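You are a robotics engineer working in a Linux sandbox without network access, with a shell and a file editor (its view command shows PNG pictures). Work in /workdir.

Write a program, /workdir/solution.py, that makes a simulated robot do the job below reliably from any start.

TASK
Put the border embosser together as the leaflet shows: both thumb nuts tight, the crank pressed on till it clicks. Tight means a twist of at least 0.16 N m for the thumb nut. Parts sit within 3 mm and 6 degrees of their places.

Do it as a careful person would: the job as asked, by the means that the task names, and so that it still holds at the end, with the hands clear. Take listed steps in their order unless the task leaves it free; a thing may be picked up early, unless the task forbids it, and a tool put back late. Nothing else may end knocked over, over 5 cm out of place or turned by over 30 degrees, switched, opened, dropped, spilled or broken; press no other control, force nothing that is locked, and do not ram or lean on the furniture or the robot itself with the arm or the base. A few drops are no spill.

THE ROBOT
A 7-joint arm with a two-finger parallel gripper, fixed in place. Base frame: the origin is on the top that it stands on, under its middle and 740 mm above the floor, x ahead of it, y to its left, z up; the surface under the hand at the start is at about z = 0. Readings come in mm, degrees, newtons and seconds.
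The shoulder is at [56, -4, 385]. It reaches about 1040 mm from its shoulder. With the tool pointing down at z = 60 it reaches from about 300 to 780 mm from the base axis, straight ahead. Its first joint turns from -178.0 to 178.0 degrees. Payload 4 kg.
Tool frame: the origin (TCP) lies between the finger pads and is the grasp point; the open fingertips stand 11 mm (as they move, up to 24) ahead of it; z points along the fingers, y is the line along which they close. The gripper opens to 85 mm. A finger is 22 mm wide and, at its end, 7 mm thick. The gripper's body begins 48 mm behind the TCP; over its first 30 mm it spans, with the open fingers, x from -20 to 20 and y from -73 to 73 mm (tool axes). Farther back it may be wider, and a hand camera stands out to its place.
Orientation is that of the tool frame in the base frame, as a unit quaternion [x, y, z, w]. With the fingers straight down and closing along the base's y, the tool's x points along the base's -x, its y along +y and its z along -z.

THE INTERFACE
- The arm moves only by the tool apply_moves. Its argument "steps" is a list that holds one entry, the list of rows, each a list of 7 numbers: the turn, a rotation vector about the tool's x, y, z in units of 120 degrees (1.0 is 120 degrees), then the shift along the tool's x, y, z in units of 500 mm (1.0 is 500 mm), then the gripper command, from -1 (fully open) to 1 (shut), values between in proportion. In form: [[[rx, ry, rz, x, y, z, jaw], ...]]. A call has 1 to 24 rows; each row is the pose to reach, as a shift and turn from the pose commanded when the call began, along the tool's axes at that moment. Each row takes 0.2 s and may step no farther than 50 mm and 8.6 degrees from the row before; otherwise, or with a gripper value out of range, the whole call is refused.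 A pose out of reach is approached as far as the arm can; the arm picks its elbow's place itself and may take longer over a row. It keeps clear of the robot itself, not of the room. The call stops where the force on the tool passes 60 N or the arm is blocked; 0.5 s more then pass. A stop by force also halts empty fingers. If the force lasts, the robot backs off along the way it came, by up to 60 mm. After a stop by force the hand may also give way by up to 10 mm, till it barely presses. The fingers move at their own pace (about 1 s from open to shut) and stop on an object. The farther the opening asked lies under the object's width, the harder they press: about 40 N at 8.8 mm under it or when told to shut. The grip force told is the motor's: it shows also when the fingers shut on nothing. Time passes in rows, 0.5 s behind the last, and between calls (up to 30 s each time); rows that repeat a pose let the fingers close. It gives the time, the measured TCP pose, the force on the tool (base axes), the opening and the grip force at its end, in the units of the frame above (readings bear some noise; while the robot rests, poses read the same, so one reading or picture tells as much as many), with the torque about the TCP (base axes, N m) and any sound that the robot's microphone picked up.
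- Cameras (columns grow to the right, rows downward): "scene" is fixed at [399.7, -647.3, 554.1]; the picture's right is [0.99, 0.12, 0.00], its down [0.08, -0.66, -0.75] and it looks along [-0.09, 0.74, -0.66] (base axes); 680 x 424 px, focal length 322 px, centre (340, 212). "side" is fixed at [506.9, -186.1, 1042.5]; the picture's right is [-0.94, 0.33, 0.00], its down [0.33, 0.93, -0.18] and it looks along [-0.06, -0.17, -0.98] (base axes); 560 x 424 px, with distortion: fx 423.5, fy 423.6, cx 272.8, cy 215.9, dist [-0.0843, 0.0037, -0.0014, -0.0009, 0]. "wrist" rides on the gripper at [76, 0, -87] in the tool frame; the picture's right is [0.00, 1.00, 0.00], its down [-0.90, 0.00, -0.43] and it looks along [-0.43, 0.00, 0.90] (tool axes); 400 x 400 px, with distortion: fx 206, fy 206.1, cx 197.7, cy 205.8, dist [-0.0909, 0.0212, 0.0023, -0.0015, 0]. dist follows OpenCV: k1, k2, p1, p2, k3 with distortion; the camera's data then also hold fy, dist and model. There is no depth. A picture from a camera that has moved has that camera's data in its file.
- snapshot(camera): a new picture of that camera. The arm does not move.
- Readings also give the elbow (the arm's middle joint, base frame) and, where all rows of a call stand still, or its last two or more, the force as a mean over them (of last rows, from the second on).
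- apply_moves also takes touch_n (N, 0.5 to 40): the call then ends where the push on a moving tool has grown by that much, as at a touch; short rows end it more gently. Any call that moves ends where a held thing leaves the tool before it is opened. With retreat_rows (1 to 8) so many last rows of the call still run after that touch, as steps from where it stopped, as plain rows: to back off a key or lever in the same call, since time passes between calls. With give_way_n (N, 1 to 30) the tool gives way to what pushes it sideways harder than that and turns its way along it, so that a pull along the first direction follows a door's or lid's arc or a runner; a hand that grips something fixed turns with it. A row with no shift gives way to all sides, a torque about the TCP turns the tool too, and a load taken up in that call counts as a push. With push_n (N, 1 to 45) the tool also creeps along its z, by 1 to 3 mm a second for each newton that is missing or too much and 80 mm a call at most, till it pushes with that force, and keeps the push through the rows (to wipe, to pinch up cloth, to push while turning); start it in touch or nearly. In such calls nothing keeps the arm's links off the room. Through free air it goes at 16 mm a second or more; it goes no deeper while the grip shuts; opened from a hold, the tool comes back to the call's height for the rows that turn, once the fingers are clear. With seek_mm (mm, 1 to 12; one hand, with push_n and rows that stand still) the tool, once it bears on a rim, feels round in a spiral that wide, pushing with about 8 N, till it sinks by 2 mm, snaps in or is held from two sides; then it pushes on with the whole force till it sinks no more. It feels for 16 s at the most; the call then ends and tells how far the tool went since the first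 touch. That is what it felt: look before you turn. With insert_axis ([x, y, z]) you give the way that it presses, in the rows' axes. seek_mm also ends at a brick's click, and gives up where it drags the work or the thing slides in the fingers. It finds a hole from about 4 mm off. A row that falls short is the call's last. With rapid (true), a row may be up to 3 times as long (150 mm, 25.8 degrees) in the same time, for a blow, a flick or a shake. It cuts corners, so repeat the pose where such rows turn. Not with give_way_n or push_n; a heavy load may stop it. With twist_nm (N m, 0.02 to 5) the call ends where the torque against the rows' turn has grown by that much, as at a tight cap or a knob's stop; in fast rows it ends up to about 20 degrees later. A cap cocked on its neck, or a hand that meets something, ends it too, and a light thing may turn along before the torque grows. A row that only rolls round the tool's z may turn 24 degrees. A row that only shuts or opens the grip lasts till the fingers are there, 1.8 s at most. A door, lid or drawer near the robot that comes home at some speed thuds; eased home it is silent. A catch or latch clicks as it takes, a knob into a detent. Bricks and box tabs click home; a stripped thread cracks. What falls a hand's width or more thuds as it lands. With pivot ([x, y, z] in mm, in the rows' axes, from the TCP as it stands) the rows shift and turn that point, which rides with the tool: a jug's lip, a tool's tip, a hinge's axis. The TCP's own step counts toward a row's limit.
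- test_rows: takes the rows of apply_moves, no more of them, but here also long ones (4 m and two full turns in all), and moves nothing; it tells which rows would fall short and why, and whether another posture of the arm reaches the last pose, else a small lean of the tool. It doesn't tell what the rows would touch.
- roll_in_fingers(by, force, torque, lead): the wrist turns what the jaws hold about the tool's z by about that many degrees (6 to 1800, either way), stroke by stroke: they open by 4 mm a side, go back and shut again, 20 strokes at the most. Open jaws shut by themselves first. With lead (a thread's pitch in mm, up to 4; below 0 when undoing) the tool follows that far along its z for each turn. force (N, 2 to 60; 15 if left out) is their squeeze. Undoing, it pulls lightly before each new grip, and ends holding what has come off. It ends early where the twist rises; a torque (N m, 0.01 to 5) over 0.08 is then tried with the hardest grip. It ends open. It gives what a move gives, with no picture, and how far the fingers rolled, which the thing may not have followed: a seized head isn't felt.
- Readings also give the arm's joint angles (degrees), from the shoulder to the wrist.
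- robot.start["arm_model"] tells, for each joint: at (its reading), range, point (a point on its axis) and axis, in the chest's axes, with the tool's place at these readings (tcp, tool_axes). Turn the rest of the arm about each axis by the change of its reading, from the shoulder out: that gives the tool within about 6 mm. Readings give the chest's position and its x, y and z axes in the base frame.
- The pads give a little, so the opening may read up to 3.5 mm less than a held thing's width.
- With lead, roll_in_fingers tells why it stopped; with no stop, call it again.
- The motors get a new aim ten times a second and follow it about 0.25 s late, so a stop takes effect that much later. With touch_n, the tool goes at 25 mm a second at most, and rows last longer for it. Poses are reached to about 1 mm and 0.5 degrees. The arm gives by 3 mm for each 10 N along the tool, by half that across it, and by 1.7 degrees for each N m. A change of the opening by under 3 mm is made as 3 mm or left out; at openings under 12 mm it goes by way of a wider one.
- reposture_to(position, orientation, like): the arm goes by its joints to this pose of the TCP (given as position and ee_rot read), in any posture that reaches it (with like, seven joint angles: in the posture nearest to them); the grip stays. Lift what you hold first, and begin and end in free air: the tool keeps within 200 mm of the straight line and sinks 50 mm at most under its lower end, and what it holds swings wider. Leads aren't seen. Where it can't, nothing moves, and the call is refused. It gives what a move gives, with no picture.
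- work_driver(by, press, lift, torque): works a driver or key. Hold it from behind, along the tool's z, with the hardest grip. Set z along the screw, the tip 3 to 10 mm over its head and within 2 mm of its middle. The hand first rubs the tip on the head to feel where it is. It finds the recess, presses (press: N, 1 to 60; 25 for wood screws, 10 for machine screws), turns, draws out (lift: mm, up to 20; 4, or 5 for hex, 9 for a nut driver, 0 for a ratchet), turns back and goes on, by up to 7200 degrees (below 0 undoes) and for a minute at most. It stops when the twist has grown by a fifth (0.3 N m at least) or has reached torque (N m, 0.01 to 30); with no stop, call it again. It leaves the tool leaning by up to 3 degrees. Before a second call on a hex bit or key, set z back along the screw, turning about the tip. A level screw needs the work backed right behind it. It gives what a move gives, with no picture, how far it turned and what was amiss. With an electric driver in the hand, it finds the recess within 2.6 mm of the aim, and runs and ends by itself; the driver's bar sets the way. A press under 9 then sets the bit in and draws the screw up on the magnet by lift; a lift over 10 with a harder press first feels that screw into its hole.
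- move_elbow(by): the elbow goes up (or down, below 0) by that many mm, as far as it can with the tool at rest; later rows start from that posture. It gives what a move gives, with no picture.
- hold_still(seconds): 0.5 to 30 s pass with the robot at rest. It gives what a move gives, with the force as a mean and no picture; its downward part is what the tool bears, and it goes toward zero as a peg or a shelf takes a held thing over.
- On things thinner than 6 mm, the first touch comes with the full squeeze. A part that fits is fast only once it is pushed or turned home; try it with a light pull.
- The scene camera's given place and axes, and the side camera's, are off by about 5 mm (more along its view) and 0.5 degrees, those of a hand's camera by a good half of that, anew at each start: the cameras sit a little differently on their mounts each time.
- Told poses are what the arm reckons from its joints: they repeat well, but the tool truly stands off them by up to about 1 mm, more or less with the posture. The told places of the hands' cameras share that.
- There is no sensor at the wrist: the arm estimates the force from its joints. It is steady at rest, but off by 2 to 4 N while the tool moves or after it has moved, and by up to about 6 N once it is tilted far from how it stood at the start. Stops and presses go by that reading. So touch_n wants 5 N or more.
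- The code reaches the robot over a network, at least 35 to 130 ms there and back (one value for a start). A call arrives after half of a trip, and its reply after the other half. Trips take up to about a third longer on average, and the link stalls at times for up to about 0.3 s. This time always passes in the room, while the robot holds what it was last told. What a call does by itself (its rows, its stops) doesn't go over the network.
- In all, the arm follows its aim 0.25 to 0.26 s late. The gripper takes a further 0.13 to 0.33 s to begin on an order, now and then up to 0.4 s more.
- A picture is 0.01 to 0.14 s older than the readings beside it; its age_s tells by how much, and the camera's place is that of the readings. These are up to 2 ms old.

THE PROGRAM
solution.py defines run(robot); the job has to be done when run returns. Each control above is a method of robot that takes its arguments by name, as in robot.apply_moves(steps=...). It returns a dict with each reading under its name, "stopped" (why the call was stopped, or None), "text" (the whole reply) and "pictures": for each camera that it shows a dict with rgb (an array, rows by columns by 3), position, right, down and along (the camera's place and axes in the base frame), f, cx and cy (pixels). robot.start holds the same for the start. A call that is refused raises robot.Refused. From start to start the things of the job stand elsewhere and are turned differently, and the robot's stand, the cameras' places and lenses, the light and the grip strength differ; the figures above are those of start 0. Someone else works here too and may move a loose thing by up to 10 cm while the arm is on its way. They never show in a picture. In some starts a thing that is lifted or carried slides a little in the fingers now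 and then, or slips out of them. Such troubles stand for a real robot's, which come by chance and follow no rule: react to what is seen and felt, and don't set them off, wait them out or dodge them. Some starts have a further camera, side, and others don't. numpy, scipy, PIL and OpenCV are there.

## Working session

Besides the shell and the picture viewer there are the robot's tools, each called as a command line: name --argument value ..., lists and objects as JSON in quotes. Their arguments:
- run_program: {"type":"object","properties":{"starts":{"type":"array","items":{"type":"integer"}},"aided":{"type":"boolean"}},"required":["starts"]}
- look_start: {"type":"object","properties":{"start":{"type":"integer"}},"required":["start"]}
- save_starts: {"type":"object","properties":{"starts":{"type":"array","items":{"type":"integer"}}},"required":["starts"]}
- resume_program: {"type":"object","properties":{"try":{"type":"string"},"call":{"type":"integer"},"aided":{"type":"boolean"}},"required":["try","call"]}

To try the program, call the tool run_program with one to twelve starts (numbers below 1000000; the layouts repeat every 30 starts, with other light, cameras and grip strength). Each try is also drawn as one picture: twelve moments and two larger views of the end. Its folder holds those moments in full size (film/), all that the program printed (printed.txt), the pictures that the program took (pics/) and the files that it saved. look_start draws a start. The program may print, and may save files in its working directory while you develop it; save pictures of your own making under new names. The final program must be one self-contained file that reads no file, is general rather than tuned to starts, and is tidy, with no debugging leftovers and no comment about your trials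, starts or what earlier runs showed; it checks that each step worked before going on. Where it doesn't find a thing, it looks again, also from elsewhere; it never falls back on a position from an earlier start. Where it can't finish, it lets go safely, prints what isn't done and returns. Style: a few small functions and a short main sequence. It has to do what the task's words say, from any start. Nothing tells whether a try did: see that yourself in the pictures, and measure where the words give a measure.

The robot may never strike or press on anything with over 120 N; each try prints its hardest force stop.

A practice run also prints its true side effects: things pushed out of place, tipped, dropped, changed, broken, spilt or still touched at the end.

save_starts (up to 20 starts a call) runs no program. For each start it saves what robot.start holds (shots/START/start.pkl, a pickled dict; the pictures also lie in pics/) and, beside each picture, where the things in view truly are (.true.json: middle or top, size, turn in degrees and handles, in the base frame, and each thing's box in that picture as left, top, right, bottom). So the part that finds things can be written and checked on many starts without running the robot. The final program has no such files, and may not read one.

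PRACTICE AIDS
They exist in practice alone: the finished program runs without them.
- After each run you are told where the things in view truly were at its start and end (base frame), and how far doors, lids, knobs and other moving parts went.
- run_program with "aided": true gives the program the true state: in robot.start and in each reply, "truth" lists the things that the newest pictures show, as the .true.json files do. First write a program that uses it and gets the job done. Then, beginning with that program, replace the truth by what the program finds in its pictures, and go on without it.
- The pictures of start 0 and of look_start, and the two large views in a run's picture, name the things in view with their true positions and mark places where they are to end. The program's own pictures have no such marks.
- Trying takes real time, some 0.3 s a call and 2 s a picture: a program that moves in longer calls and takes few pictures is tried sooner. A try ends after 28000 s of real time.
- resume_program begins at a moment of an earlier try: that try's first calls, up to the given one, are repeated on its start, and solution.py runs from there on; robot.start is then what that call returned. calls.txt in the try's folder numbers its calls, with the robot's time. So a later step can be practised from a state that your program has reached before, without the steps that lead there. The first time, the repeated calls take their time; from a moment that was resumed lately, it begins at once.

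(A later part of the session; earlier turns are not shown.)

View /workdir/v/a.png

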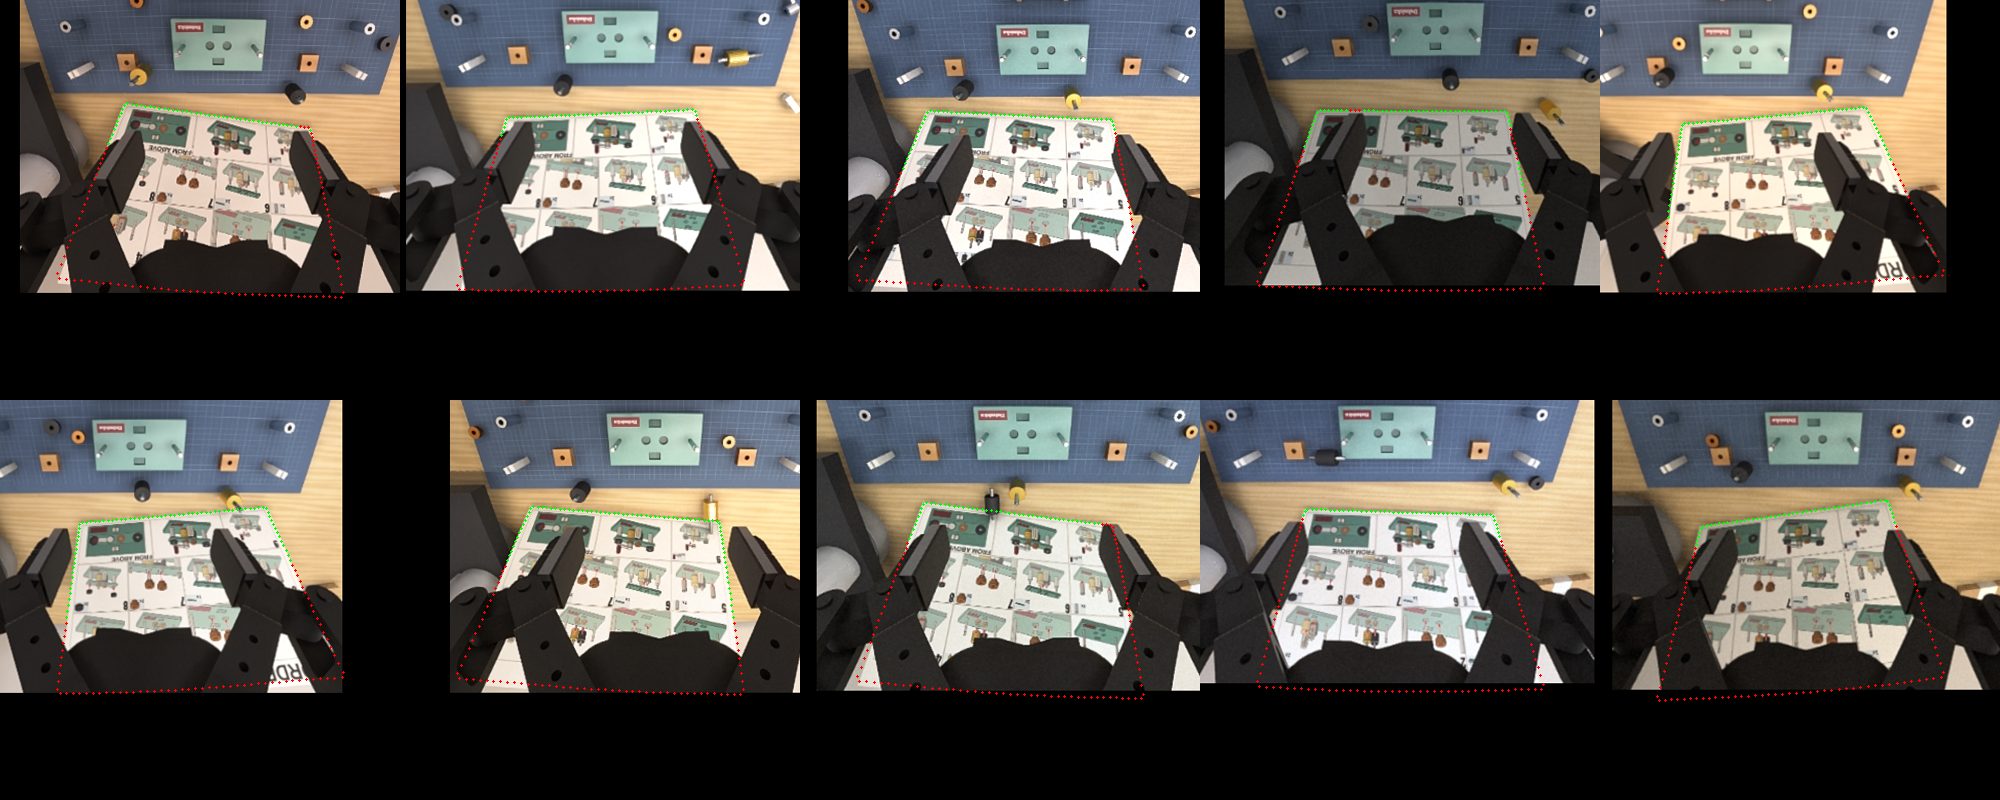

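```bash
cd /workdir && ls && wc -l src/*.py
```

```text
build.sh
cal.pkl
cams.py
d1.py
d2.py
d3.py
d4.py
d5.py
d6.py
d6b.py
d7.py
dev.py
g1.py
g2.py
g3.py
geo.py
h1.py
l0
l1
leaf.py
lib0.py
mont.py
old
paints.pk
pics
pv.py
runs
shots
solution.py
src
start0
t1.py
t2.py
t3.py
t4.py
tab.py
v
xlib.py
xmodel.py
   98 src/a_head.py
  156 src/b_shape.py
   57 src/c_parts.py
  257 src/d_view.py
  120 src/e_arm.py
   59 src/f_world.py
  747 total
```

```bash
cd /workdir && cat src/a_head.py src/b_shape.py src/c_parts.py
```

```text
"""Assembles the border embosser as its leaflet shows.

Parts are found by fitting their shapes to the edges in the wrist camera's pictures. A part that
lies askew or cannot be taken from straight above is first stood upright at a free place.
Lengths are in mm, angles in degrees, poses are 4 x 4 matrices.
"""
import functools
import itertools

import cv2
import numpy as np
from scipy.optimize import least_squares
from scipy.spatial.transform import Rotation

UP = np.array([0.0, 0.0, 1.0])
MAT_COLOUR = (85, 100, 122)
PALETTE = {  # each paint's colours from shade to highlight, where the mat looks like MAT_COLOUR
    "mat": [(42, 50, 62), MAT_COLOUR, (115, 135, 162)],
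    "wood": [(100, 85, 62), (208, 181, 136), (290, 255, 195)],
    "block": [(52, 41, 31), (113, 84, 58), (208, 160, 110), (270, 215, 150)],
    "teal": [(35, 54, 54), (114, 146, 138), (185, 230, 217)],
    "red": [(55, 18, 24), (115, 36, 48), (150, 80, 86), (195, 140, 142)],
    "bronze": [(46, 42, 42), (42, 30, 19), (95, 58, 28), (180, 116, 60), (235, 175, 100), (300, 260, 170)],
    "brass": [(58, 55, 38), (75, 65, 30), (150, 105, 35), (215, 172, 77), (290, 270, 160)],
    "dark": [(15, 16, 18), (47, 46, 46), (78, 76, 76)],
    "pale": [(100, 100, 100), (170, 168, 164), (300, 300, 295)],
    "steel": [(100, 98, 95), (180, 175, 170), (300, 300, 300)],
}
PAINTS = list(PALETTE)


class Failed(Exception):
    """A step did not work."""


# ---------------------------------------------------------------- poses

def pose(place=(0, 0, 0), turn=(0, 0, 0)):
    """Pose from a place and a rotation vector or matrix."""
    out = np.eye(4)
    turn = np.asarray(turn, float)
    out[:3, :3] = turn if turn.ndim == 2 else cv2.Rodrigues(np.radians(turn))[0]
    out[:3, 3] = place
    return out


def shift(x=0, y=0, z=0):
    return pose((x, y, z))


def spin(x=0, y=0, z=0):
    return pose(turn=(x, y, z))


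def inverse(frame):
    return pose(-frame[:3, :3].T @ frame[:3, 3], frame[:3, :3].T)


def apply(frame, points):
    return np.asarray(points, float) @ frame[:3, :3].T + frame[:3, 3]


def turn_of(frame):
    return Rotation.from_matrix(frame[:3, :3]).as_rotvec(degrees=True)


def unit(vector):
    return vector / (np.linalg.norm(vector, axis=-1, keepdims=True) + 1e-12)


def wrap(angle):
    return (angle + 180) % 360 - 180


def heading(vector):
    return np.degrees(np.arctan2(vector[1], vector[0]))


def tilt_of(frame):
    return np.degrees(np.arccos(np.clip(frame[2, 2], -1, 1)))


def distance(a, b):
    return np.linalg.norm(a[:3, 3] - b[:3, 3])


def axes(y, z):
    """Rotation matrix with this z axis and its y axis as near as can be to the given one."""
    z = unit(np.asarray(z, float))
    x = unit(np.cross(y, z))
    return np.column_stack([x, np.cross(z, x), z])


def downward(place, yaw):
    """Tool pose with the fingers straight down and the wrist camera looking toward yaw."""
    return pose(place, (0, 0, yaw)) @ spin(y=180)


# ---------------------------------------------------------------- shapes

def steps(low, high, gap, least=2):
    """Middles of equal pieces, each about gap long."""
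    count = int(max(least, round((high - low) / gap)))
    return low + (np.arange(count) + 0.5) * (high - low) / count


def lattice(*ranges):
    return np.stack(np.meshgrid(*ranges, indexing="ij"), -1).reshape(-1, len(ranges)).astype(float)


def ring(x, radius, z, gap):
    """Points and tangents of a level circle."""
    angle = steps(0, 2 * np.pi, gap / radius, 10)
    cos, sin, length = np.cos(angle), np.sin(angle), 2 * np.pi * radius / len(angle)
    return np.c_[x + radius * cos, radius * sin, z + 0 * cos, -sin * length, cos * length, 0 * cos]


def segment(a, b, gap):
    span = np.subtract(b, a, dtype=float)
    share = steps(0, 1, gap / np.linalg.norm(span), 1)[:, None]
    return np.c_[a + share * span, np.tile(span / len(share), (len(share), 1))]


class Box:
    def __init__(self, x, y, width, depth, bottom, top, paint=None):
        self.low = np.array([x - width / 2, y - depth / 2, bottom], float)
        self.high = np.array([x + width / 2, y + depth / 2, top], float)
        self.paint, self.profile = paint, []

    def edges(self, gap):
        corners = sorted(set(itertools.product(*zip(self.low, self.high))))
        return np.vstack([segment(a, b, gap) for a, b in itertools.combinations(corners, 2)
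                          if sum(u != v for u, v in zip(a, b)) == 1])

    def patches(self, gap):
        """Points on the surface, with outward normals as long as their patch is large."""
        out = []
        for axis, (side, end) in itertools.product(range(3), ((-1, self.low), (1, self.high))):
            points = lattice(*[[end[k]] if k == axis else steps(self.low[k], self.high[k], gap, 1) for k in range(3)])
            area = np.delete(self.high - self.low, axis).prod() / len(points)
            out.append(np.c_[points, np.tile(np.eye(3)[axis] * side * area, (len(points), 1))])
        return np.vstack(out)

    def hides(self, points, rays, skin):
        a, b = (self.low + skin - points) / rays, (self.high - skin - points) / rays
        return np.maximum(np.minimum(a, b).max(1), 0) < np.maximum(a, b).min(1)


class Round:
    """A turned piece on an upright axis at x, given by the (radius, height) corners of its flank."""

    def __init__(self, profile, paint=None, x=0.0):
        self.profile, self.paint, self.x = profile, paint, x

    def edges(self, gap):
        return np.vstack([ring(self.x, *corner, gap) for corner in (self.profile[0], self.profile[-1])])

    def patches(self, gap):
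        corners = [(0, self.profile[0][1]), *self.profile, (0, self.profile[-1][1])]
        out = []
        for a, b in zip(corners, corners[1:]):
            for r, z, dr, dz in segment(a, b, gap):
                circle = ring(self.x, r, z, gap)
                length = np.linalg.norm(circle[:, 3:], axis=1)
                out.append(np.c_[circle[:, :3], circle[:, 4] * dz, -circle[:, 3] * dz, -dr * length])
        return np.vstack(out)

    def hides(self, points, rays, skin):
        off, flat = points[:, :2] - (self.x, 0), (rays[:, :2] ** 2).sum(1)
        mid = -(off * rays[:, :2]).sum(1) / flat
        hidden = False
        for (r0, bottom), (r1, top) in zip(self.profile, self.profile[1:]):
            half = np.sqrt(np.maximum(mid ** 2 - ((off ** 2).sum(1) - (min(r0, r1) - skin) ** 2) / flat, 0))
            a, b = (bottom + skin - points[:, 2]) / rays[:, 2], (top - skin - points[:, 2]) / rays[:, 2]
            enter = np.maximum(np.maximum(mid - half, np.minimum(a, b)), 0)
            hidden = hidden | (enter < np.minimum(mid + half, np.maximum(a, b)))
        return hidden


def cylinder(radius, bottom, top, paint=None, x=0.0):
    return Round([(radius, bottom), (radius, top)], paint, x)


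class Shape:
    """A solid of boxes and turned pieces, with round holes (x, radius, height) and flat marks on it."""

    def __init__(self, pieces, holes=(), marks=(), gap=2.5):
        self.pieces = pieces
        self.edges = np.vstack([each.edges(gap) for each in (*pieces, *marks)] + [ring(*h, gap) for h in holes])
        self.flanks = np.vstack([np.zeros((0, 6))] + [segment((each.x, *a), (each.x, *b), gap) for each in pieces
                                                      for a, b in zip(each.profile, each.profile[1:])])
        patches = [each.patches(1.8 * gap) for each in pieces]
        self.hulls = [(each.paint, each.edges(2 * gap + 5)[:, :3] if each.profile else lattice(*zip(each.low, each.high)))
                      for each in pieces]
        self.points = np.vstack([each.edges(gap)[:, :3] for each in pieces] + [each[:, :3] for each in patches])
        self.middle = (self.points.min(0) + self.points.max(0)) / 2
        self.radius = np.linalg.norm(self.points - self.middle, axis=1).max()
        self.patches = np.vstack([np.c_[each, np.full(len(each), PAINTS.index(piece.paint) if piece.paint else -1)]
                                  for piece, each in zip(pieces, patches)])
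        for x, radius, z in holes:
            off = self.patches[:, :3] - (x, 0, z)
            self.patches[(np.hypot(off[:, 0], off[:, 1]) < radius) & (abs(off[:, 2]) < 0.1), 6] = -1
        self.patches = self.patches[self.patches[:, 6] >= 0]

    def skin(self):
        """Points close together all over the surface."""
        return np.vstack([part[:, :3] for each in self.pieces for part in (each.edges(1.5), each.patches(2))])

    def hides(self, points, eye):
        """Whether the solid stands between each point and the eye (all in its own axes)."""
        rays = eye - points + 1e-9
        return np.any([piece.hides(points, rays, 0.1) for piece in self.pieces], axis=0)

    def outline(self, eye):
        """Points and tangents of the edges and contours that show from the eye."""
        x, r, z, _, dr, dz = self.flanks.T
        cos = (r - dr / dz * (z - eye[2])) / (np.hypot(eye[0] - x, eye[1]) + 1e-6)
        lines = [self.edges]
        for side in (1, -1):
            angle = np.arctan2(eye[1], eye[0] - x) + side * np.arccos(np.clip(cos, -1, 1))
            c, s = np.cos(angle), np.sin(angle)
            lines.append(np.c_[x + r * c, r * s, z, dr * c, dr * s, dz][abs(cos) < 1])
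        lines = np.vstack(lines)
        return lines[~self.hides(lines[:, :3], eye)]

    def faces(self, eye, up):
        """Points, seen areas and paints of the patches that show; steel is pale only where it faces up."""
        points, normals, paints = self.patches[:, :3], self.patches[:, 3:6], self.patches[:, 6].astype(int)
        area = (normals * unit(eye - points)).sum(1)
        keep = (area > 0) & ((paints != PAINTS.index("steel")) | (unit(normals) @ up > 0.8))
        keep[keep] = ~self.hides(points[keep], eye)
        return points[keep], area[keep], paints[keep]


class Thing:
    """A shape at a pose in the base frame."""

    def __init__(self, shape, place):
        self.shape, self.pose = shape, place

    @property
    def middle(self):
        return apply(self.pose, self.shape.middle)

    def hides(self, points, eye):
        ray, off = points.mean(0) - eye, self.middle - eye
        miss = np.linalg.norm(off - ray * np.clip(off @ ray / (ray @ ray), 0, 1))
        if miss > self.shape.radius + np.linalg.norm(np.ptp(points, axis=0)) / 2:
            return np.zeros(len(points), bool)
        back = inverse(self.pose)
        return self.shape.hides(apply(back, points), apply(back, eye))


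# ---------------------------------------------------------------- the kit

class Kind(Shape):
    """A sort of loose part: its shape, the paint it is told by and the ways it may lie.

    A hold is (x, lowest z, highest z, width, turn): the line that the pads bear on, and the way they
    close, in degrees from y. The part looks the same every period degrees about z; 0 means round.
    """

    def __init__(self, name, paint, pieces, holds, holes=(), period=0, tilts=(0, 90), gap=2.5):
        super().__init__(pieces, holes, gap=gap)
        self.name, self.paint, self.holds, self.period = name, paint, holds, period
        turns = [spin(z=yaw) @ spin(y=tilt) @ spin(z=roll) for tilt in tilts
                 for roll in (range(0, period, 90) if period and tilt % 180 else [0])
                 for yaw in range(0, 360 if tilt % 180 else period or 1, 15 if self.radius > 20 else 30)]
        self.rests = [resting(self, turn) for turn in turns]


def resting(shape, turn):
    """The shape turned so, with its middle over the origin and its lowest point at z = 0."""
    return shift(*-apply(turn, shape.middle)[:2], -apply(turn, shape.points)[:, 2].min()) @ turn


def roller(name, paint, length, tilts):
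    return Kind(name, paint, [cylinder(3.8, 0, 16, "steel"), cylinder(15, 16, 51, paint), cylinder(3.8, 51, length, "steel")],
                [(0, 18, 49, 30, 0)], tilts=tilts)


BUSH = Kind("bush", "bronze", [cylinder(6.9, 0, 7, "bronze"), cylinder(11, 7, 17, "bronze")], [(0, 7, 17, 22, 0)],
            [(0, 4.3, 0), (0, 4.3, 17)], tilts=(0, 30, 60, 90, 120, 180), gap=2)
NUT = Kind("thumb nut", "dark", [cylinder(9.5, 0, 4, "dark"), cylinder(14, 4, 14, "dark")], [(0, 4, 14, 28, 0)],
           [(0, 4.2, 0), (0, 4.2, 14)], tilts=(0, 20, 45, 90, 140, 180), gap=2)
BRASS = roller("brass roller", "brass", 86, (0, 72, 90, 108))
RUBBER = roller("rubber roller", "dark", 68, (0, 70, 90))
GUIDE = Kind("strip guide", "pale", [Box(0, 0, 20, 12, 0, 14, "pale")] + [Box(x, 0, 8.5, 12, 14, 52, "pale") for x in (5.75, -5.75)],
             [(0, 14, 50, 20, 90), (0, 14, 50, 12, 0)], period=180, tilts=(0, 90, 180))
SLEEVE = Kind("spacer sleeve", "steel", [cylinder(9, 0, 46.4, "steel")], [(0, 4, 44, 18, 0)],
              [(0, 4.5, 0), (0, 4.5, 46.4)], gap=2)
PLATE = Kind("bridge plate", "teal", [Box(0, 0, 152, 30, 0, 8, "teal")], [(0, 0, 8, 30, 0)],
             [(x, r, z) for x, r in ((15.3, 7.3), (-15.3, 7.3), (62, 4.5), (-62, 4.5)) for z in (0, 8)], 180, (0,), 3)
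CRANK = Kind("hand crank", "red", [cylinder(10, 0, 17, "steel"), Box(28.5, 0, 39, 12, 11, 17, "steel"),
                                   Round([(5, 17), (7, 22), (7, 40), (4.5, 46)], "red", x=41)],
             [(0, 0, 17, 20, 0), (41, 22, 41, 14, 90)], [(0, 4.2, 0)], 360, (0, 90))
BASE = Shape([Box(0, 0, 164, 92, 0, 16, "teal"), Box(50, -32, 48, 16, 15.7, 16.05, "red"),
              cylinder(4, 16, 84, "steel", 62), cylinder(4, 16, 84, "steel", -62)], [(15.3, 7.6, 16), (-15.3, 7.6, 16)],
             [Box(0, y, 21.4, 13.4, 16, 16) for y in (29, -29)], gap=4)
BOARD = Shape([Box(0, -50, 700, 300, -8, 0, "mat")], gap=15)
LAID_OUT = Shape([*BOARD.pieces, Box(0, 0, 164, 92, 0, 16, "teal"), Box(0, -102, 152, 30, 10, 18, "teal")], gap=10)
STAND = Shape([Box(0, 0, 32, 32, 0, 17, "block")], [(0, 4.5, 17)])
CRANK_REST = Shape([Box(22, 0, 8, 18, 0, 11, "block")])
PLATE_REST = Shape([Box(x, 0, 8, 36, 0, 10, "block") for x in (40, -40)])
LEAFLET = Shape([Box(0, 148.5, 420, 297, -2, 0, "pale")], gap=10)
ROBOT = Shape([Box(15, 46, 210, 348, 0, 100, "dark"), cylinder(125, 0, 75, "pale"), cylinder(55, 100, 450, "pale", 60),
               Box(-60, 185, 70, 70, 100, 900, "mat")], gap=20)
MAT_TOP = 8.0
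```

```bash
cd /workdir && cat src/d_view.py src/e_arm.py src/f_world.py
```

```text
# ---------------------------------------------------------------- pictures

class Camera:
    """What is learnt about a camera: its pose from the TCP and the gains that even out its colours."""

    def __init__(self, picture, origin):
        frame = self.frame(picture, origin)
        self.mount = shift(*apply(inverse(frame), picture["position"]))
        self.gains = np.ones(3)

    @staticmethod
    def frame(picture, origin):
        return pose(origin, np.column_stack([picture[key] for key in ("right", "down", "along")]))


def colour_features(colours):
    """Warmth, greenness and brightness, each in units of its spread on one paint."""
    red, green, blue = np.moveaxis(colours, -1, 0)
    total = red + green + blue + 30
    return np.stack([(red - blue) / total / 0.04, (green - (red + blue) / 2) / total / 0.02, np.log(total) / 0.22], -1)


class View:
    """One picture, with maps of how well each pixel fits an edge or a paint."""
    RIM, WAYS = 120, 8

    def __init__(self, picture, camera, tool=None, opening=None):
        self.picture, self.camera = picture, camera
        self.frame = camera.frame(picture, picture["position"] if tool is None else tool[:3, 3])
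        self.image = cv2.GaussianBlur(picture["rgb"].astype(np.float32), (0, 0), 0.7)
        self.clear = np.zeros(self.image.shape[:2], np.uint8)
        self.clear[2:-2, 2:-2] = 1
        self.others, self.maps = [], None
        if tool is not None:
            corners = [lattice(*zip(*box)) for box in hand_boxes(opening)[[0, 1, 2, 4, 5, 6]]]
            corners += [lattice((-20, 20), (side * opening * 0.4, side * 110), (-35, -50)) for side in (1, -1)]
            self.clear[int(0.82 * len(self.clear)):] = 0
            self.clear[self.covered([apply(tool, each) for each in corners])] = 0

    @property
    def pose(self):
        return self.frame @ self.camera.mount

    def project(self, points, mount=None):
        local = apply(inverse(self.frame @ (self.camera.mount if mount is None else mount)), points)
        x, y = np.moveaxis(np.clip(local[..., :2] / np.maximum(local[..., 2:], 1), -1.6, 1.6), -1, 0)
        k1, k2, p1, p2, k3 = self.picture.get("dist", np.zeros(5))
        r = x * x + y * y
        radial = 1 + r * (k1 + r * (k2 + r * k3))
        u = x * radial + 2 * p1 * x * y + p2 * (r + 2 * x * x)
        v = y * radial + 2 * p2 * x * y + p1 * (r + 2 * y * y)
        f = self.picture["f"]
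        return np.stack([f * u + self.picture["cx"], self.picture.get("fy", f) * v + self.picture["cy"]], -1)

    def covered(self, solids):
        """The pixels within the hull of any of these sets of points."""
        mask = np.zeros_like(self.clear)
        for points in solids:
            ahead = apply(inverse(self.pose), points)[:, 2] > 10
            if ahead.sum() > 2:
                cv2.fillConvexPoly(mask, cv2.convexHull(np.round(self.project(points[ahead])).astype(np.int32)), 1)
        return mask > 0

    def at(self, image, pixels):
        rows, columns = image.shape[:2]
        return image[np.clip(np.rint(pixels[..., 1]), 0, rows - 1).astype(int),
                     np.clip(np.rint(pixels[..., 0]), 0, columns - 1).astype(int)]

    def likeness(self):
        """For each paint, how much each pixel looks like it."""
        features = colour_features(self.image * self.camera.gains).astype(np.float32)
        out = {}
        for paint, ramp in PALETTE.items():
            shades = np.vstack([np.linspace(a, b, 5) for a, b in zip(ramp, ramp[1:])])
            shades = colour_features(np.minimum(shades, 255 * self.camera.gains)).astype(np.float32)
            nearest = (features ** 2).sum(-1) + ((shades ** 2).sum(1) - 2 * features @ shades.T).min(-1)
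            out[paint] = np.exp(-nearest / 4).astype(np.float16)
        return out

    def edginess(self):
        """For each way across, how much each pixel looks like an edge."""
        image = np.sqrt(cv2.GaussianBlur(self.image, (0, 0), 0.8) + 10)
        across, down = (cv2.Sobel(image, -1, *order) / 8 for order in ((1, 0), (0, 1)))
        slopes = [np.linalg.norm(across * np.cos(way) + down * np.sin(way), axis=2)
                  for way in np.arange(self.WAYS) * np.pi / self.WAYS]
        return [(np.minimum(np.maximum(slope - 0.5 * slopes[k - self.WAYS // 2], 0) / 0.6, 1) - 0.25).astype(np.float16)
                for k, slope in enumerate(slopes)]

    def expect(self, others):
        """Makes the maps: a pixel speaks for a paint as far as the other things do not account for it."""
        self.others = others
        like = self.likeness
        mat = self.covered([apply(each.pose, BOARD.points) for each in others if each.shape is BOARD])
        backdrop = np.maximum(np.where(mat, like["mat"], like["wood"]), 0.25).astype(np.float32)
        for paint in PAINTS:
            mask = self.covered([apply(each.pose, hull) for each in others for own, hull in each.shape.hulls if own == paint])
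            mask = cv2.dilate(mask.astype(np.uint8), np.ones((5, 5))) > 0
            backdrop[mask] = np.maximum(backdrop[mask], like[paint][mask])
        printed = self.covered([apply(each.pose, LEAFLET.points) for each in others if each.shape is LEAFLET])
        backdrop[printed] = np.maximum(backdrop[printed], 0.6)
        layers = np.array([like[paint] - backdrop for paint in PAINTS] + self.edginess) * self.clear
        self.maps = np.pad((100 * layers).astype(np.int8), ((0, 0), (self.RIM, self.RIM), (self.RIM, self.RIM)))

    def cells(self, layers, pixels):
        """Flat indices into the maps."""
        _, rows, columns = self.maps.shape
        column, row = np.clip(np.rint(pixels).astype(int) + self.RIM, 0, (columns - 1, rows - 1)).T
        return (layers * rows + row) * columns + column

    def open_to(self, points):
        """Whether each point shows, as far as the hand and the other things go."""
        hidden = self.at(self.clear, self.project(points)) == 0
        for each in self.others if len(points) else ():
            hidden |= each.hides(points, self.pose[:3, 3])
        return ~hidden

    def faces(self, shape, place):
        """Points of the visible surface in the base frame, their cells in the maps and their areas."""
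        points, areas, paints = shape.faces(apply(inverse(place), self.pose[:3, 3]), place[2, :3])
        points = apply(place, points)
        return points, self.cells(paints, self.project(points)), areas

    def lines(self, shape, place):
        """Model points of the visible outline, their pixels, normals in the picture and weights as areas."""
        lines = shape.outline(apply(inverse(place), self.pose[:3, 3]))
        pixels = self.project(apply(place, lines[:, :3]))
        along = self.project(apply(place, lines[:, :3] + 0.1 * lines[:, 3:])) - pixels
        scale = np.linalg.norm(apply(place, shape.middle) - self.pose[:3, 3]) / self.picture["f"]
        return lines[:, :3], pixels, unit(along[:, ::-1] * (-1, 1)), 40 * scale * np.linalg.norm(along, axis=1)

    def tally(self, shape, place, shifts):
        """How well the shape fits at each of these small shifts from the pose."""
        _, cells, areas = self.faces(shape, place)
        _, pixels, normals, lengths = self.lines(shape, place)
        ways = np.rint(np.arctan2(normals[:, 1], normals[:, 0]) * self.WAYS / np.pi).astype(int) % self.WAYS
        cells = np.r_[cells, self.cells(len(PAINTS) + ways, pixels)]
        middle = apply(place, shape.middle)
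        moves = np.rint(self.project(middle + shifts) - self.project(middle)).astype(int) @ (1, self.maps.shape[2])
        moves, back = np.unique(moves, return_inverse=True)
        return (self.maps.take(moves[:, None] + cells, mode="clip") @ np.r_[areas, lengths].astype(np.float32))[back] / 100

    def rate(self, shape, place):
        """How much of the shape's paint and outline is found, and how much of them shows."""
        points, cells, areas = self.faces(shape, place)
        areas = areas * self.open_to(points)
        points, pixels, normals, lengths = self.lines(shape, place)
        _, found, _, weights = self.match(shape, place, 1.5)
        lengths = lengths * self.open_to(apply(place, points))
        edges = weights * np.exp(-((found - pixels) ** 2).sum(1) / 0.8) - 0.2
        return np.array([self.maps.take(cells) @ areas / 100 + edges @ lengths, areas.sum() + lengths.sum()])

    def match(self, shape, place, span):
        """For each outline point, the picture's edge within span pixels of it, and a weight."""
        points, pixels, normals, _ = self.lines(shape, place)
        offsets = np.arange(-span - 1.5, span + 1.6, 0.25)
        grid = (pixels[:, None] + offsets[:, None] * normals[:, None]).astype(np.float32)
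        colours = np.sqrt(np.maximum(cv2.remap(self.image, grid[..., 0], grid[..., 1], cv2.INTER_CUBIC), 0) + 10)
        slope = np.linalg.norm(colours[:, 8:] - colours[:, :-8], axis=2)
        left, mid, right, offsets = slope[:, :-4], slope[:, 2:-2], slope[:, 4:], offsets[6:-6]
        peaks = (mid >= slope[:, 1:-3]) & (mid >= slope[:, 3:-1])
        worth = peaks * mid / (mid + 1.5) * np.exp(-0.5 * (offsets / span) ** 2)
        best = np.arange(len(points)), worth.argmax(1)
        fine = np.clip((left - right)[best] / ((left - 2 * mid + right)[best] - 1e-6) / 4, -0.25, 0.25)
        weight = peaks[best] * np.clip(mid[best] - 0.3, 0, 1) * self.open_to(apply(place, points))
        return points, pixels + (offsets[best[1]] + fine)[:, None] * normals, normals, weight


def refine(shape, views, place, spans=(3, 2, 1.5), stiffness=(0.02,) * 6, prior=None):
    """Moves a pose till the shape's outline lies on the pictures' edges.

    The stiffness ties each shift (base axes) and turn to the prior pose.
    """
    prior = place if prior is None else prior
    for span in spans:
        matches = [view.match(shape, place, span) for view in views]

        def misfit(change):
            moved = nudged(shape, place, change)
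            off = np.r_[apply(moved, shape.middle) - apply(prior, shape.middle), turn_of(moved @ inverse(prior))]
            return np.concatenate([((view.project(apply(moved, points)) - found) * normals).sum(1)
                                   for view, (points, found, normals, _) in zip(views, matches)] + [off * stiffness])
        place = nudged(shape, place, robust_step(misfit, 6, np.concatenate([m[3] for m in matches]), span / 4))
    return place


def nudged(shape, place, change):
    """The pose shifted, and turned about the shape's middle, in base axes."""
    middle = apply(place, shape.middle)
    return pose(middle + change[:3], change[3:]) @ shift(*-middle) @ place


def robust_step(misfit, count, weights, scale):
    """Gauss-Newton step that discounts outliers; misfits beyond the weights count in full."""
    start = misfit(np.zeros(count))
    slopes = np.column_stack([(misfit(row) - start) / 0.01 for row in np.eye(count) * 0.01])
    change, trust = np.zeros(count), np.ones(len(start))
    for _ in range(5):
        trust[:len(weights)] = weights / (1 + ((start + slopes @ change)[:len(weights)] / scale) ** 2)
        change = -np.linalg.solve(slopes.T @ (slopes * trust[:, None]) + 1e-3 * np.eye(count), slopes.T @ (start * trust))
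    return change


def rate(shape, views, place):
    """The evidence for the shape at this pose, and its share of what could have been seen."""
    found, shown = sum(view.rate(shape, place) for view in views)
    return found, found / (shown + 300)


def search(shape, views, places, reach, step, lifts=(0,)):
    """Each of the poses at its best shift, the best fitting first."""
    span = np.arange(-reach, reach + 0.1, step)
    shifts = lattice(span, span, lifts)
    tallies = np.array([sum(view.tally(shape, place, shifts) for view in views) for place in places])
    return [shift(*shifts[tallies[k].argmax()]) @ places[k] for k in np.argsort(-tallies.max(1))]


def spots(views, paint, frame, xs, ys, heights, size, count):
    """The places, on a grid in the frame, where the views agree most on a blob of this paint."""
    best = []
    for height in heights:
        points = apply(frame, lattice(xs, ys, [0])) * (1, 1, 0) + (0, 0, height)
        votes, seen = np.zeros((2, len(points)), np.float32)
        for view in views:
            pixels = view.project(points)
            votes += view.maps.take(view.cells(PAINTS.index(paint), pixels)) / 100
            seen += view.at(view.clear, pixels)
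        votes = cv2.GaussianBlur((votes / (seen + 0.5)).reshape(len(xs), -1), (0, 0), size)
        peaks = np.flatnonzero(votes == cv2.dilate(votes, np.ones((9, 9))))
        best += [(votes.flat[k], points[k]) for k in peaks if votes.flat[k] > 0]
    out = []
    for _, point in sorted(best, key=lambda each: -each[0]):
        if len(out) < count and all(np.linalg.norm((point - other)[:2]) > 15 for other in out):
            out.append(point)
    return out


def calibrate(camera, views, base):
    """Finds the camera's mount together with the base's pose; the base stands level at its known height."""
    told = camera.mount
    for span in (8, 6, 4, 3, 2, 1.5):
        matches = [view.match(BASE, base, span) for view in views]

        def changed(change):
            return base @ pose((*change[:2], 0), (0, 0, change[2])), camera.mount @ pose(change[3:6], change[6:])

        def misfit(change):
            place, mount = changed(change)
            off = inverse(told) @ mount
            return np.concatenate([((view.project(apply(place, points), mount) - found) * normals).sum(1)
                                   for view, (points, found, normals, _) in zip(views, matches)]
                                  + [0.1 * off[:3, 3], turn_of(off)])
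        base, camera.mount = changed(robust_step(misfit, 9, np.concatenate([m[3] for m in matches]), span / 4))
    return base


# ---------------------------------------------------------------- the arm

SHOULDER = np.array([60.0, 0.0, 385.0])
UPPER_ARM, FOREARM, WRIST = 421.0, 314.0, 309.0
OPEN = 85.0


def tip_depth(opening):
    """How far the fingertips stand ahead of the TCP."""
    return min(24.0, np.sqrt(57.15 ** 2 - (opening / 2 - 5.3) ** 2) - 32.4)


def hand_boxes(opening):
    """Boxes round the fingers (the first eight), the gripper's body, the wrist and the cameras."""
    half, tip = opening / 2, tip_depth(opening)
    finger = [((-11, half, tip - 20), (11, half + 8, tip)),
              ((-12, half, tip - 40), (12, half + 15, tip - 20)),
              ((-16, half + 2, tip - 58), (16, half + 30, tip - 38)),
              ((-20, max(0, half - 14), -78), (20, max(half + 31, 58), tip - 56))]
    other = [((a[0], -b[1], a[2]), (b[0], -a[1], b[2])) for a, b in finger]
    body = [((-20, -45, -78), (20, 45, -48)), ((-40, -45, -140), (40, 45, -72)), ((-48, -48, -360), (48, 48, -125)),
            ((35, -16, -120), (100, 16, -80)), ((-65, -20, -125), (-35, 20, -85)), ((35, -52, -155), (80, 52, -112))]
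    return np.array(finger + other + body, float)


def elbow_for(wrist):
    """The elbow's highest place for this place of the wrist."""
    span = wrist - SHOULDER
    length = np.linalg.norm(span)
    along = (UPPER_ARM ** 2 - FOREARM ** 2 + length ** 2) / (2 * length)
    rise = unit(UP - span * span[2] / length ** 2)
    return SHOULDER + span / length * along + rise * np.sqrt(max(UPPER_ARM ** 2 - along ** 2, 0))


def roll_of(tool):
    """How far the tool is rolled from the middle of the last joint's range."""
    out = unit((apply(tool, (0, 0, -WRIST)) - SHOULDER) * (1, 1, 0))
    middle = axes(np.cross(out, UP), tool[:3, 2])
    return -heading(middle.T @ tool[:3, 0])


def reachable(tool):
    wrist = apply(tool, (0, 0, -WRIST))
    bend = unit(wrist - elbow_for(wrist)) @ tool[:3, 2]
    return (262 < np.linalg.norm(wrist - SHOULDER) < 715 and np.linalg.norm((wrist - SHOULDER)[:2]) > 200
            and bend > -0.3 and abs(roll_of(tool)) < 140)


def between(start, goal, step=45.0, turn=8.0):
    """Poses on the straight way; the roll never passes through the last joint's end."""
    roll = roll_of(goal) - roll_of(start)
    swing = turn_of(inverse(start) @ goal @ spin(z=roll))
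    count = int(np.ceil(max(1, distance(start, goal) / step, np.linalg.norm(swing - (0, 0, roll)) * 1.05 / turn)))
    return [pose(start[:3, 3] * (1 - share) + goal[:3, 3] * share,
                 (start @ spin(*swing * share) @ spin(z=-roll * share))[:3, :3])
            for share in np.arange(1, count + 1) / count]


class Arm:
    """Moves the robot to poses in its base frame and keeps its last readings."""

    def __init__(self, robot):
        self.robot = robot
        self.model = robot.start["arm_model"]
        self.jaws = OPEN
        self.read(robot.start)

    def read(self, reply):
        self.reply = reply
        self.pose = pose(reply["position"], Rotation.from_quat(reply["ee_rot"]).as_matrix())
        self.joints = np.array(reply["joint angles"])
        self.opening = reply["opening"]
        return reply

    def steps(self, poses):
        back = inverse(self.pose)
        grip = float(np.clip(1 - 2 * self.jaws / OPEN, -1, 1))
        return [[[*map(float, turn_of(back @ each) / 120), *map(float, (back @ each)[:3, 3] / 500), grip]
                 for each in poses]]

    def follow(self, poses, **options):
        """Goes through the poses; tells whether nothing stopped it."""
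        for first in range(0, len(poses), 24):
            self.read(self.robot.apply_moves(steps=self.steps(poses[first:first + 24]), **options))
            if self.reply["stopped"] or "out of reach" in self.reply["text"]:
                return False
        return True

    def move(self, goal, step=45.0, **options):
        return self.follow(between(self.pose, goal, step), **options)

    def rise(self, height, step=45.0):
        return self.move(shift(z=height) @ self.pose, step)

    def grip(self, opening):
        self.jaws = opening
        self.follow([self.pose])

    def tool_at(self, joints):
        out = shift(*self.robot.start["chest position"])
        for angle, zero, point, axis in zip(joints, *(self.model[key] for key in ("at", "point", "axis"))):
            turn = spin(*np.multiply(axis, angle - zero))
            out = out @ shift(*(point - apply(turn, point))) @ turn
        return out @ pose(self.model["tcp"], np.transpose(self.model["tool_axes"]))

    def posture_for(self, tool):
        """Joint angles for this pose with the elbow up and the wrist unflipped."""
        def misfit(joints):
            off = inverse(tool) @ self.tool_at(joints)
            return np.r_[off[:3, 3], 5 * turn_of(off), 0.1 * joints[2], 0.06 * joints[4]]
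        guess = [heading(apply(tool, (0, 0, -WRIST)) - SHOULDER), 45, 0, 100, 0, 35, roll_of(tool)]
        limits = np.transpose(self.model["range"])
        return least_squares(misfit, np.clip(guess, limits[0] + 1, limits[1] - 1), bounds=limits, xtol=1e-4).x

    def repose(self, tool, joints):
        quaternion = Rotation.from_matrix(tool[:3, :3]).as_quat()
        self.read(self.robot.reposture_to(position=tool[:3, 3].tolist(), orientation=quaternion.tolist(),
                                          like=joints.tolist()))


# ---------------------------------------------------------------- what is on the table

class Table:
    """The things found so far, and where they are."""

    def __init__(self, frame):
        self.board, self.base = Thing(BOARD, frame), Thing(BASE, frame)
        self.stands = [Thing(STAND, frame @ shift(x, 30)) for x in (170, -170)]
        self.crank_rest = Thing(CRANK_REST, frame @ shift(y=-163))
        self.fixed = [self.board, *self.stands, self.crank_rest, Thing(PLATE_REST, frame @ shift(y=-102)),
                      Thing(ROBOT, np.eye(4))]
        self.loose, self.fitted = [], []

    def things(self, but=None):
        return [each for each in (*self.fixed, self.base, *self.fitted, *self.loose) if each is not but]

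    def floors(self, point):
        """The heights at which a part near this point may lie."""
        off = abs(apply(inverse(self.board.pose), point)[:2] - (0, -50)) - (350, 150)
        return [0.0] if off.max() > 30 else [MAT_TOP] if off.max() < -25 else [0.0, 4.0, MAT_TOP]

    def find_leaflet(self, views):
        for view in views:
            view.expect(self.things())
        lean = shift(z=-MAT_TOP) @ spin(x=63.2)
        turns = [self.board.pose @ shift(y=150) @ spin(z=yaw) @ lean for yaw in range(-24, 25, 6)]
        place = search(LEAFLET, views, turns, 100, 8)[0]
        for reach, turn in ((40, 4), (12, 1)):
            place = search(LEAFLET, views, [nudged(LEAFLET, place, (0, 0, 0, 0, 0, turn * k)) for k in range(-3, 4)],
                           reach, reach / 8)[0]
        place = refine(LEAFLET, views, place, (4, 3, 2), (0.02, 0.02, 10, 30, 30, 0.02))
        self.fixed.append(Thing(LEAFLET, place))

    def fit(self, kind, views, point, reach=14):
        """The best pose of such a part near the point, with its rating."""
        places = search(kind, views, [shift(*point[:2]) @ rest for rest in kind.rests], reach, 2, self.floors(point))
        fits = [refine(kind, views, place, stiffness=(0.02, 0.02, 0.2, 0.05, 0.05, 0.02)) for place in places[:4]]
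        return max(((*rate(kind, views, place), place) for place in fits), key=lambda each: each[0])

    def find(self, kind, views, count):
        """Adds up to so many parts of a kind that these views show."""
        for view in views:
            view.expect(self.things())
        found = []
        for point in spots(views, kind.paint, self.board.pose, np.arange(-520, 520, 3), np.arange(-260, 300, 3),
                           (20, 52), 2, count + 3):
            near = sorted((view for view in views if view.open_to(point[None])[0]),
                          key=lambda view: np.linalg.norm(view.pose[:3, 3] - point))[:3]
            if near:
                found.append(self.fit(kind, near, point))
        found.sort(key=lambda each: -each[1])
        self.debug = found
        for _, share, place in found:
            part = Thing(kind, place)
            if count and share > 0.15 and all(np.linalg.norm(part.middle - each.middle) > 14 for each in self.loose):
                self.loose.append(part)
                count -= 1
```

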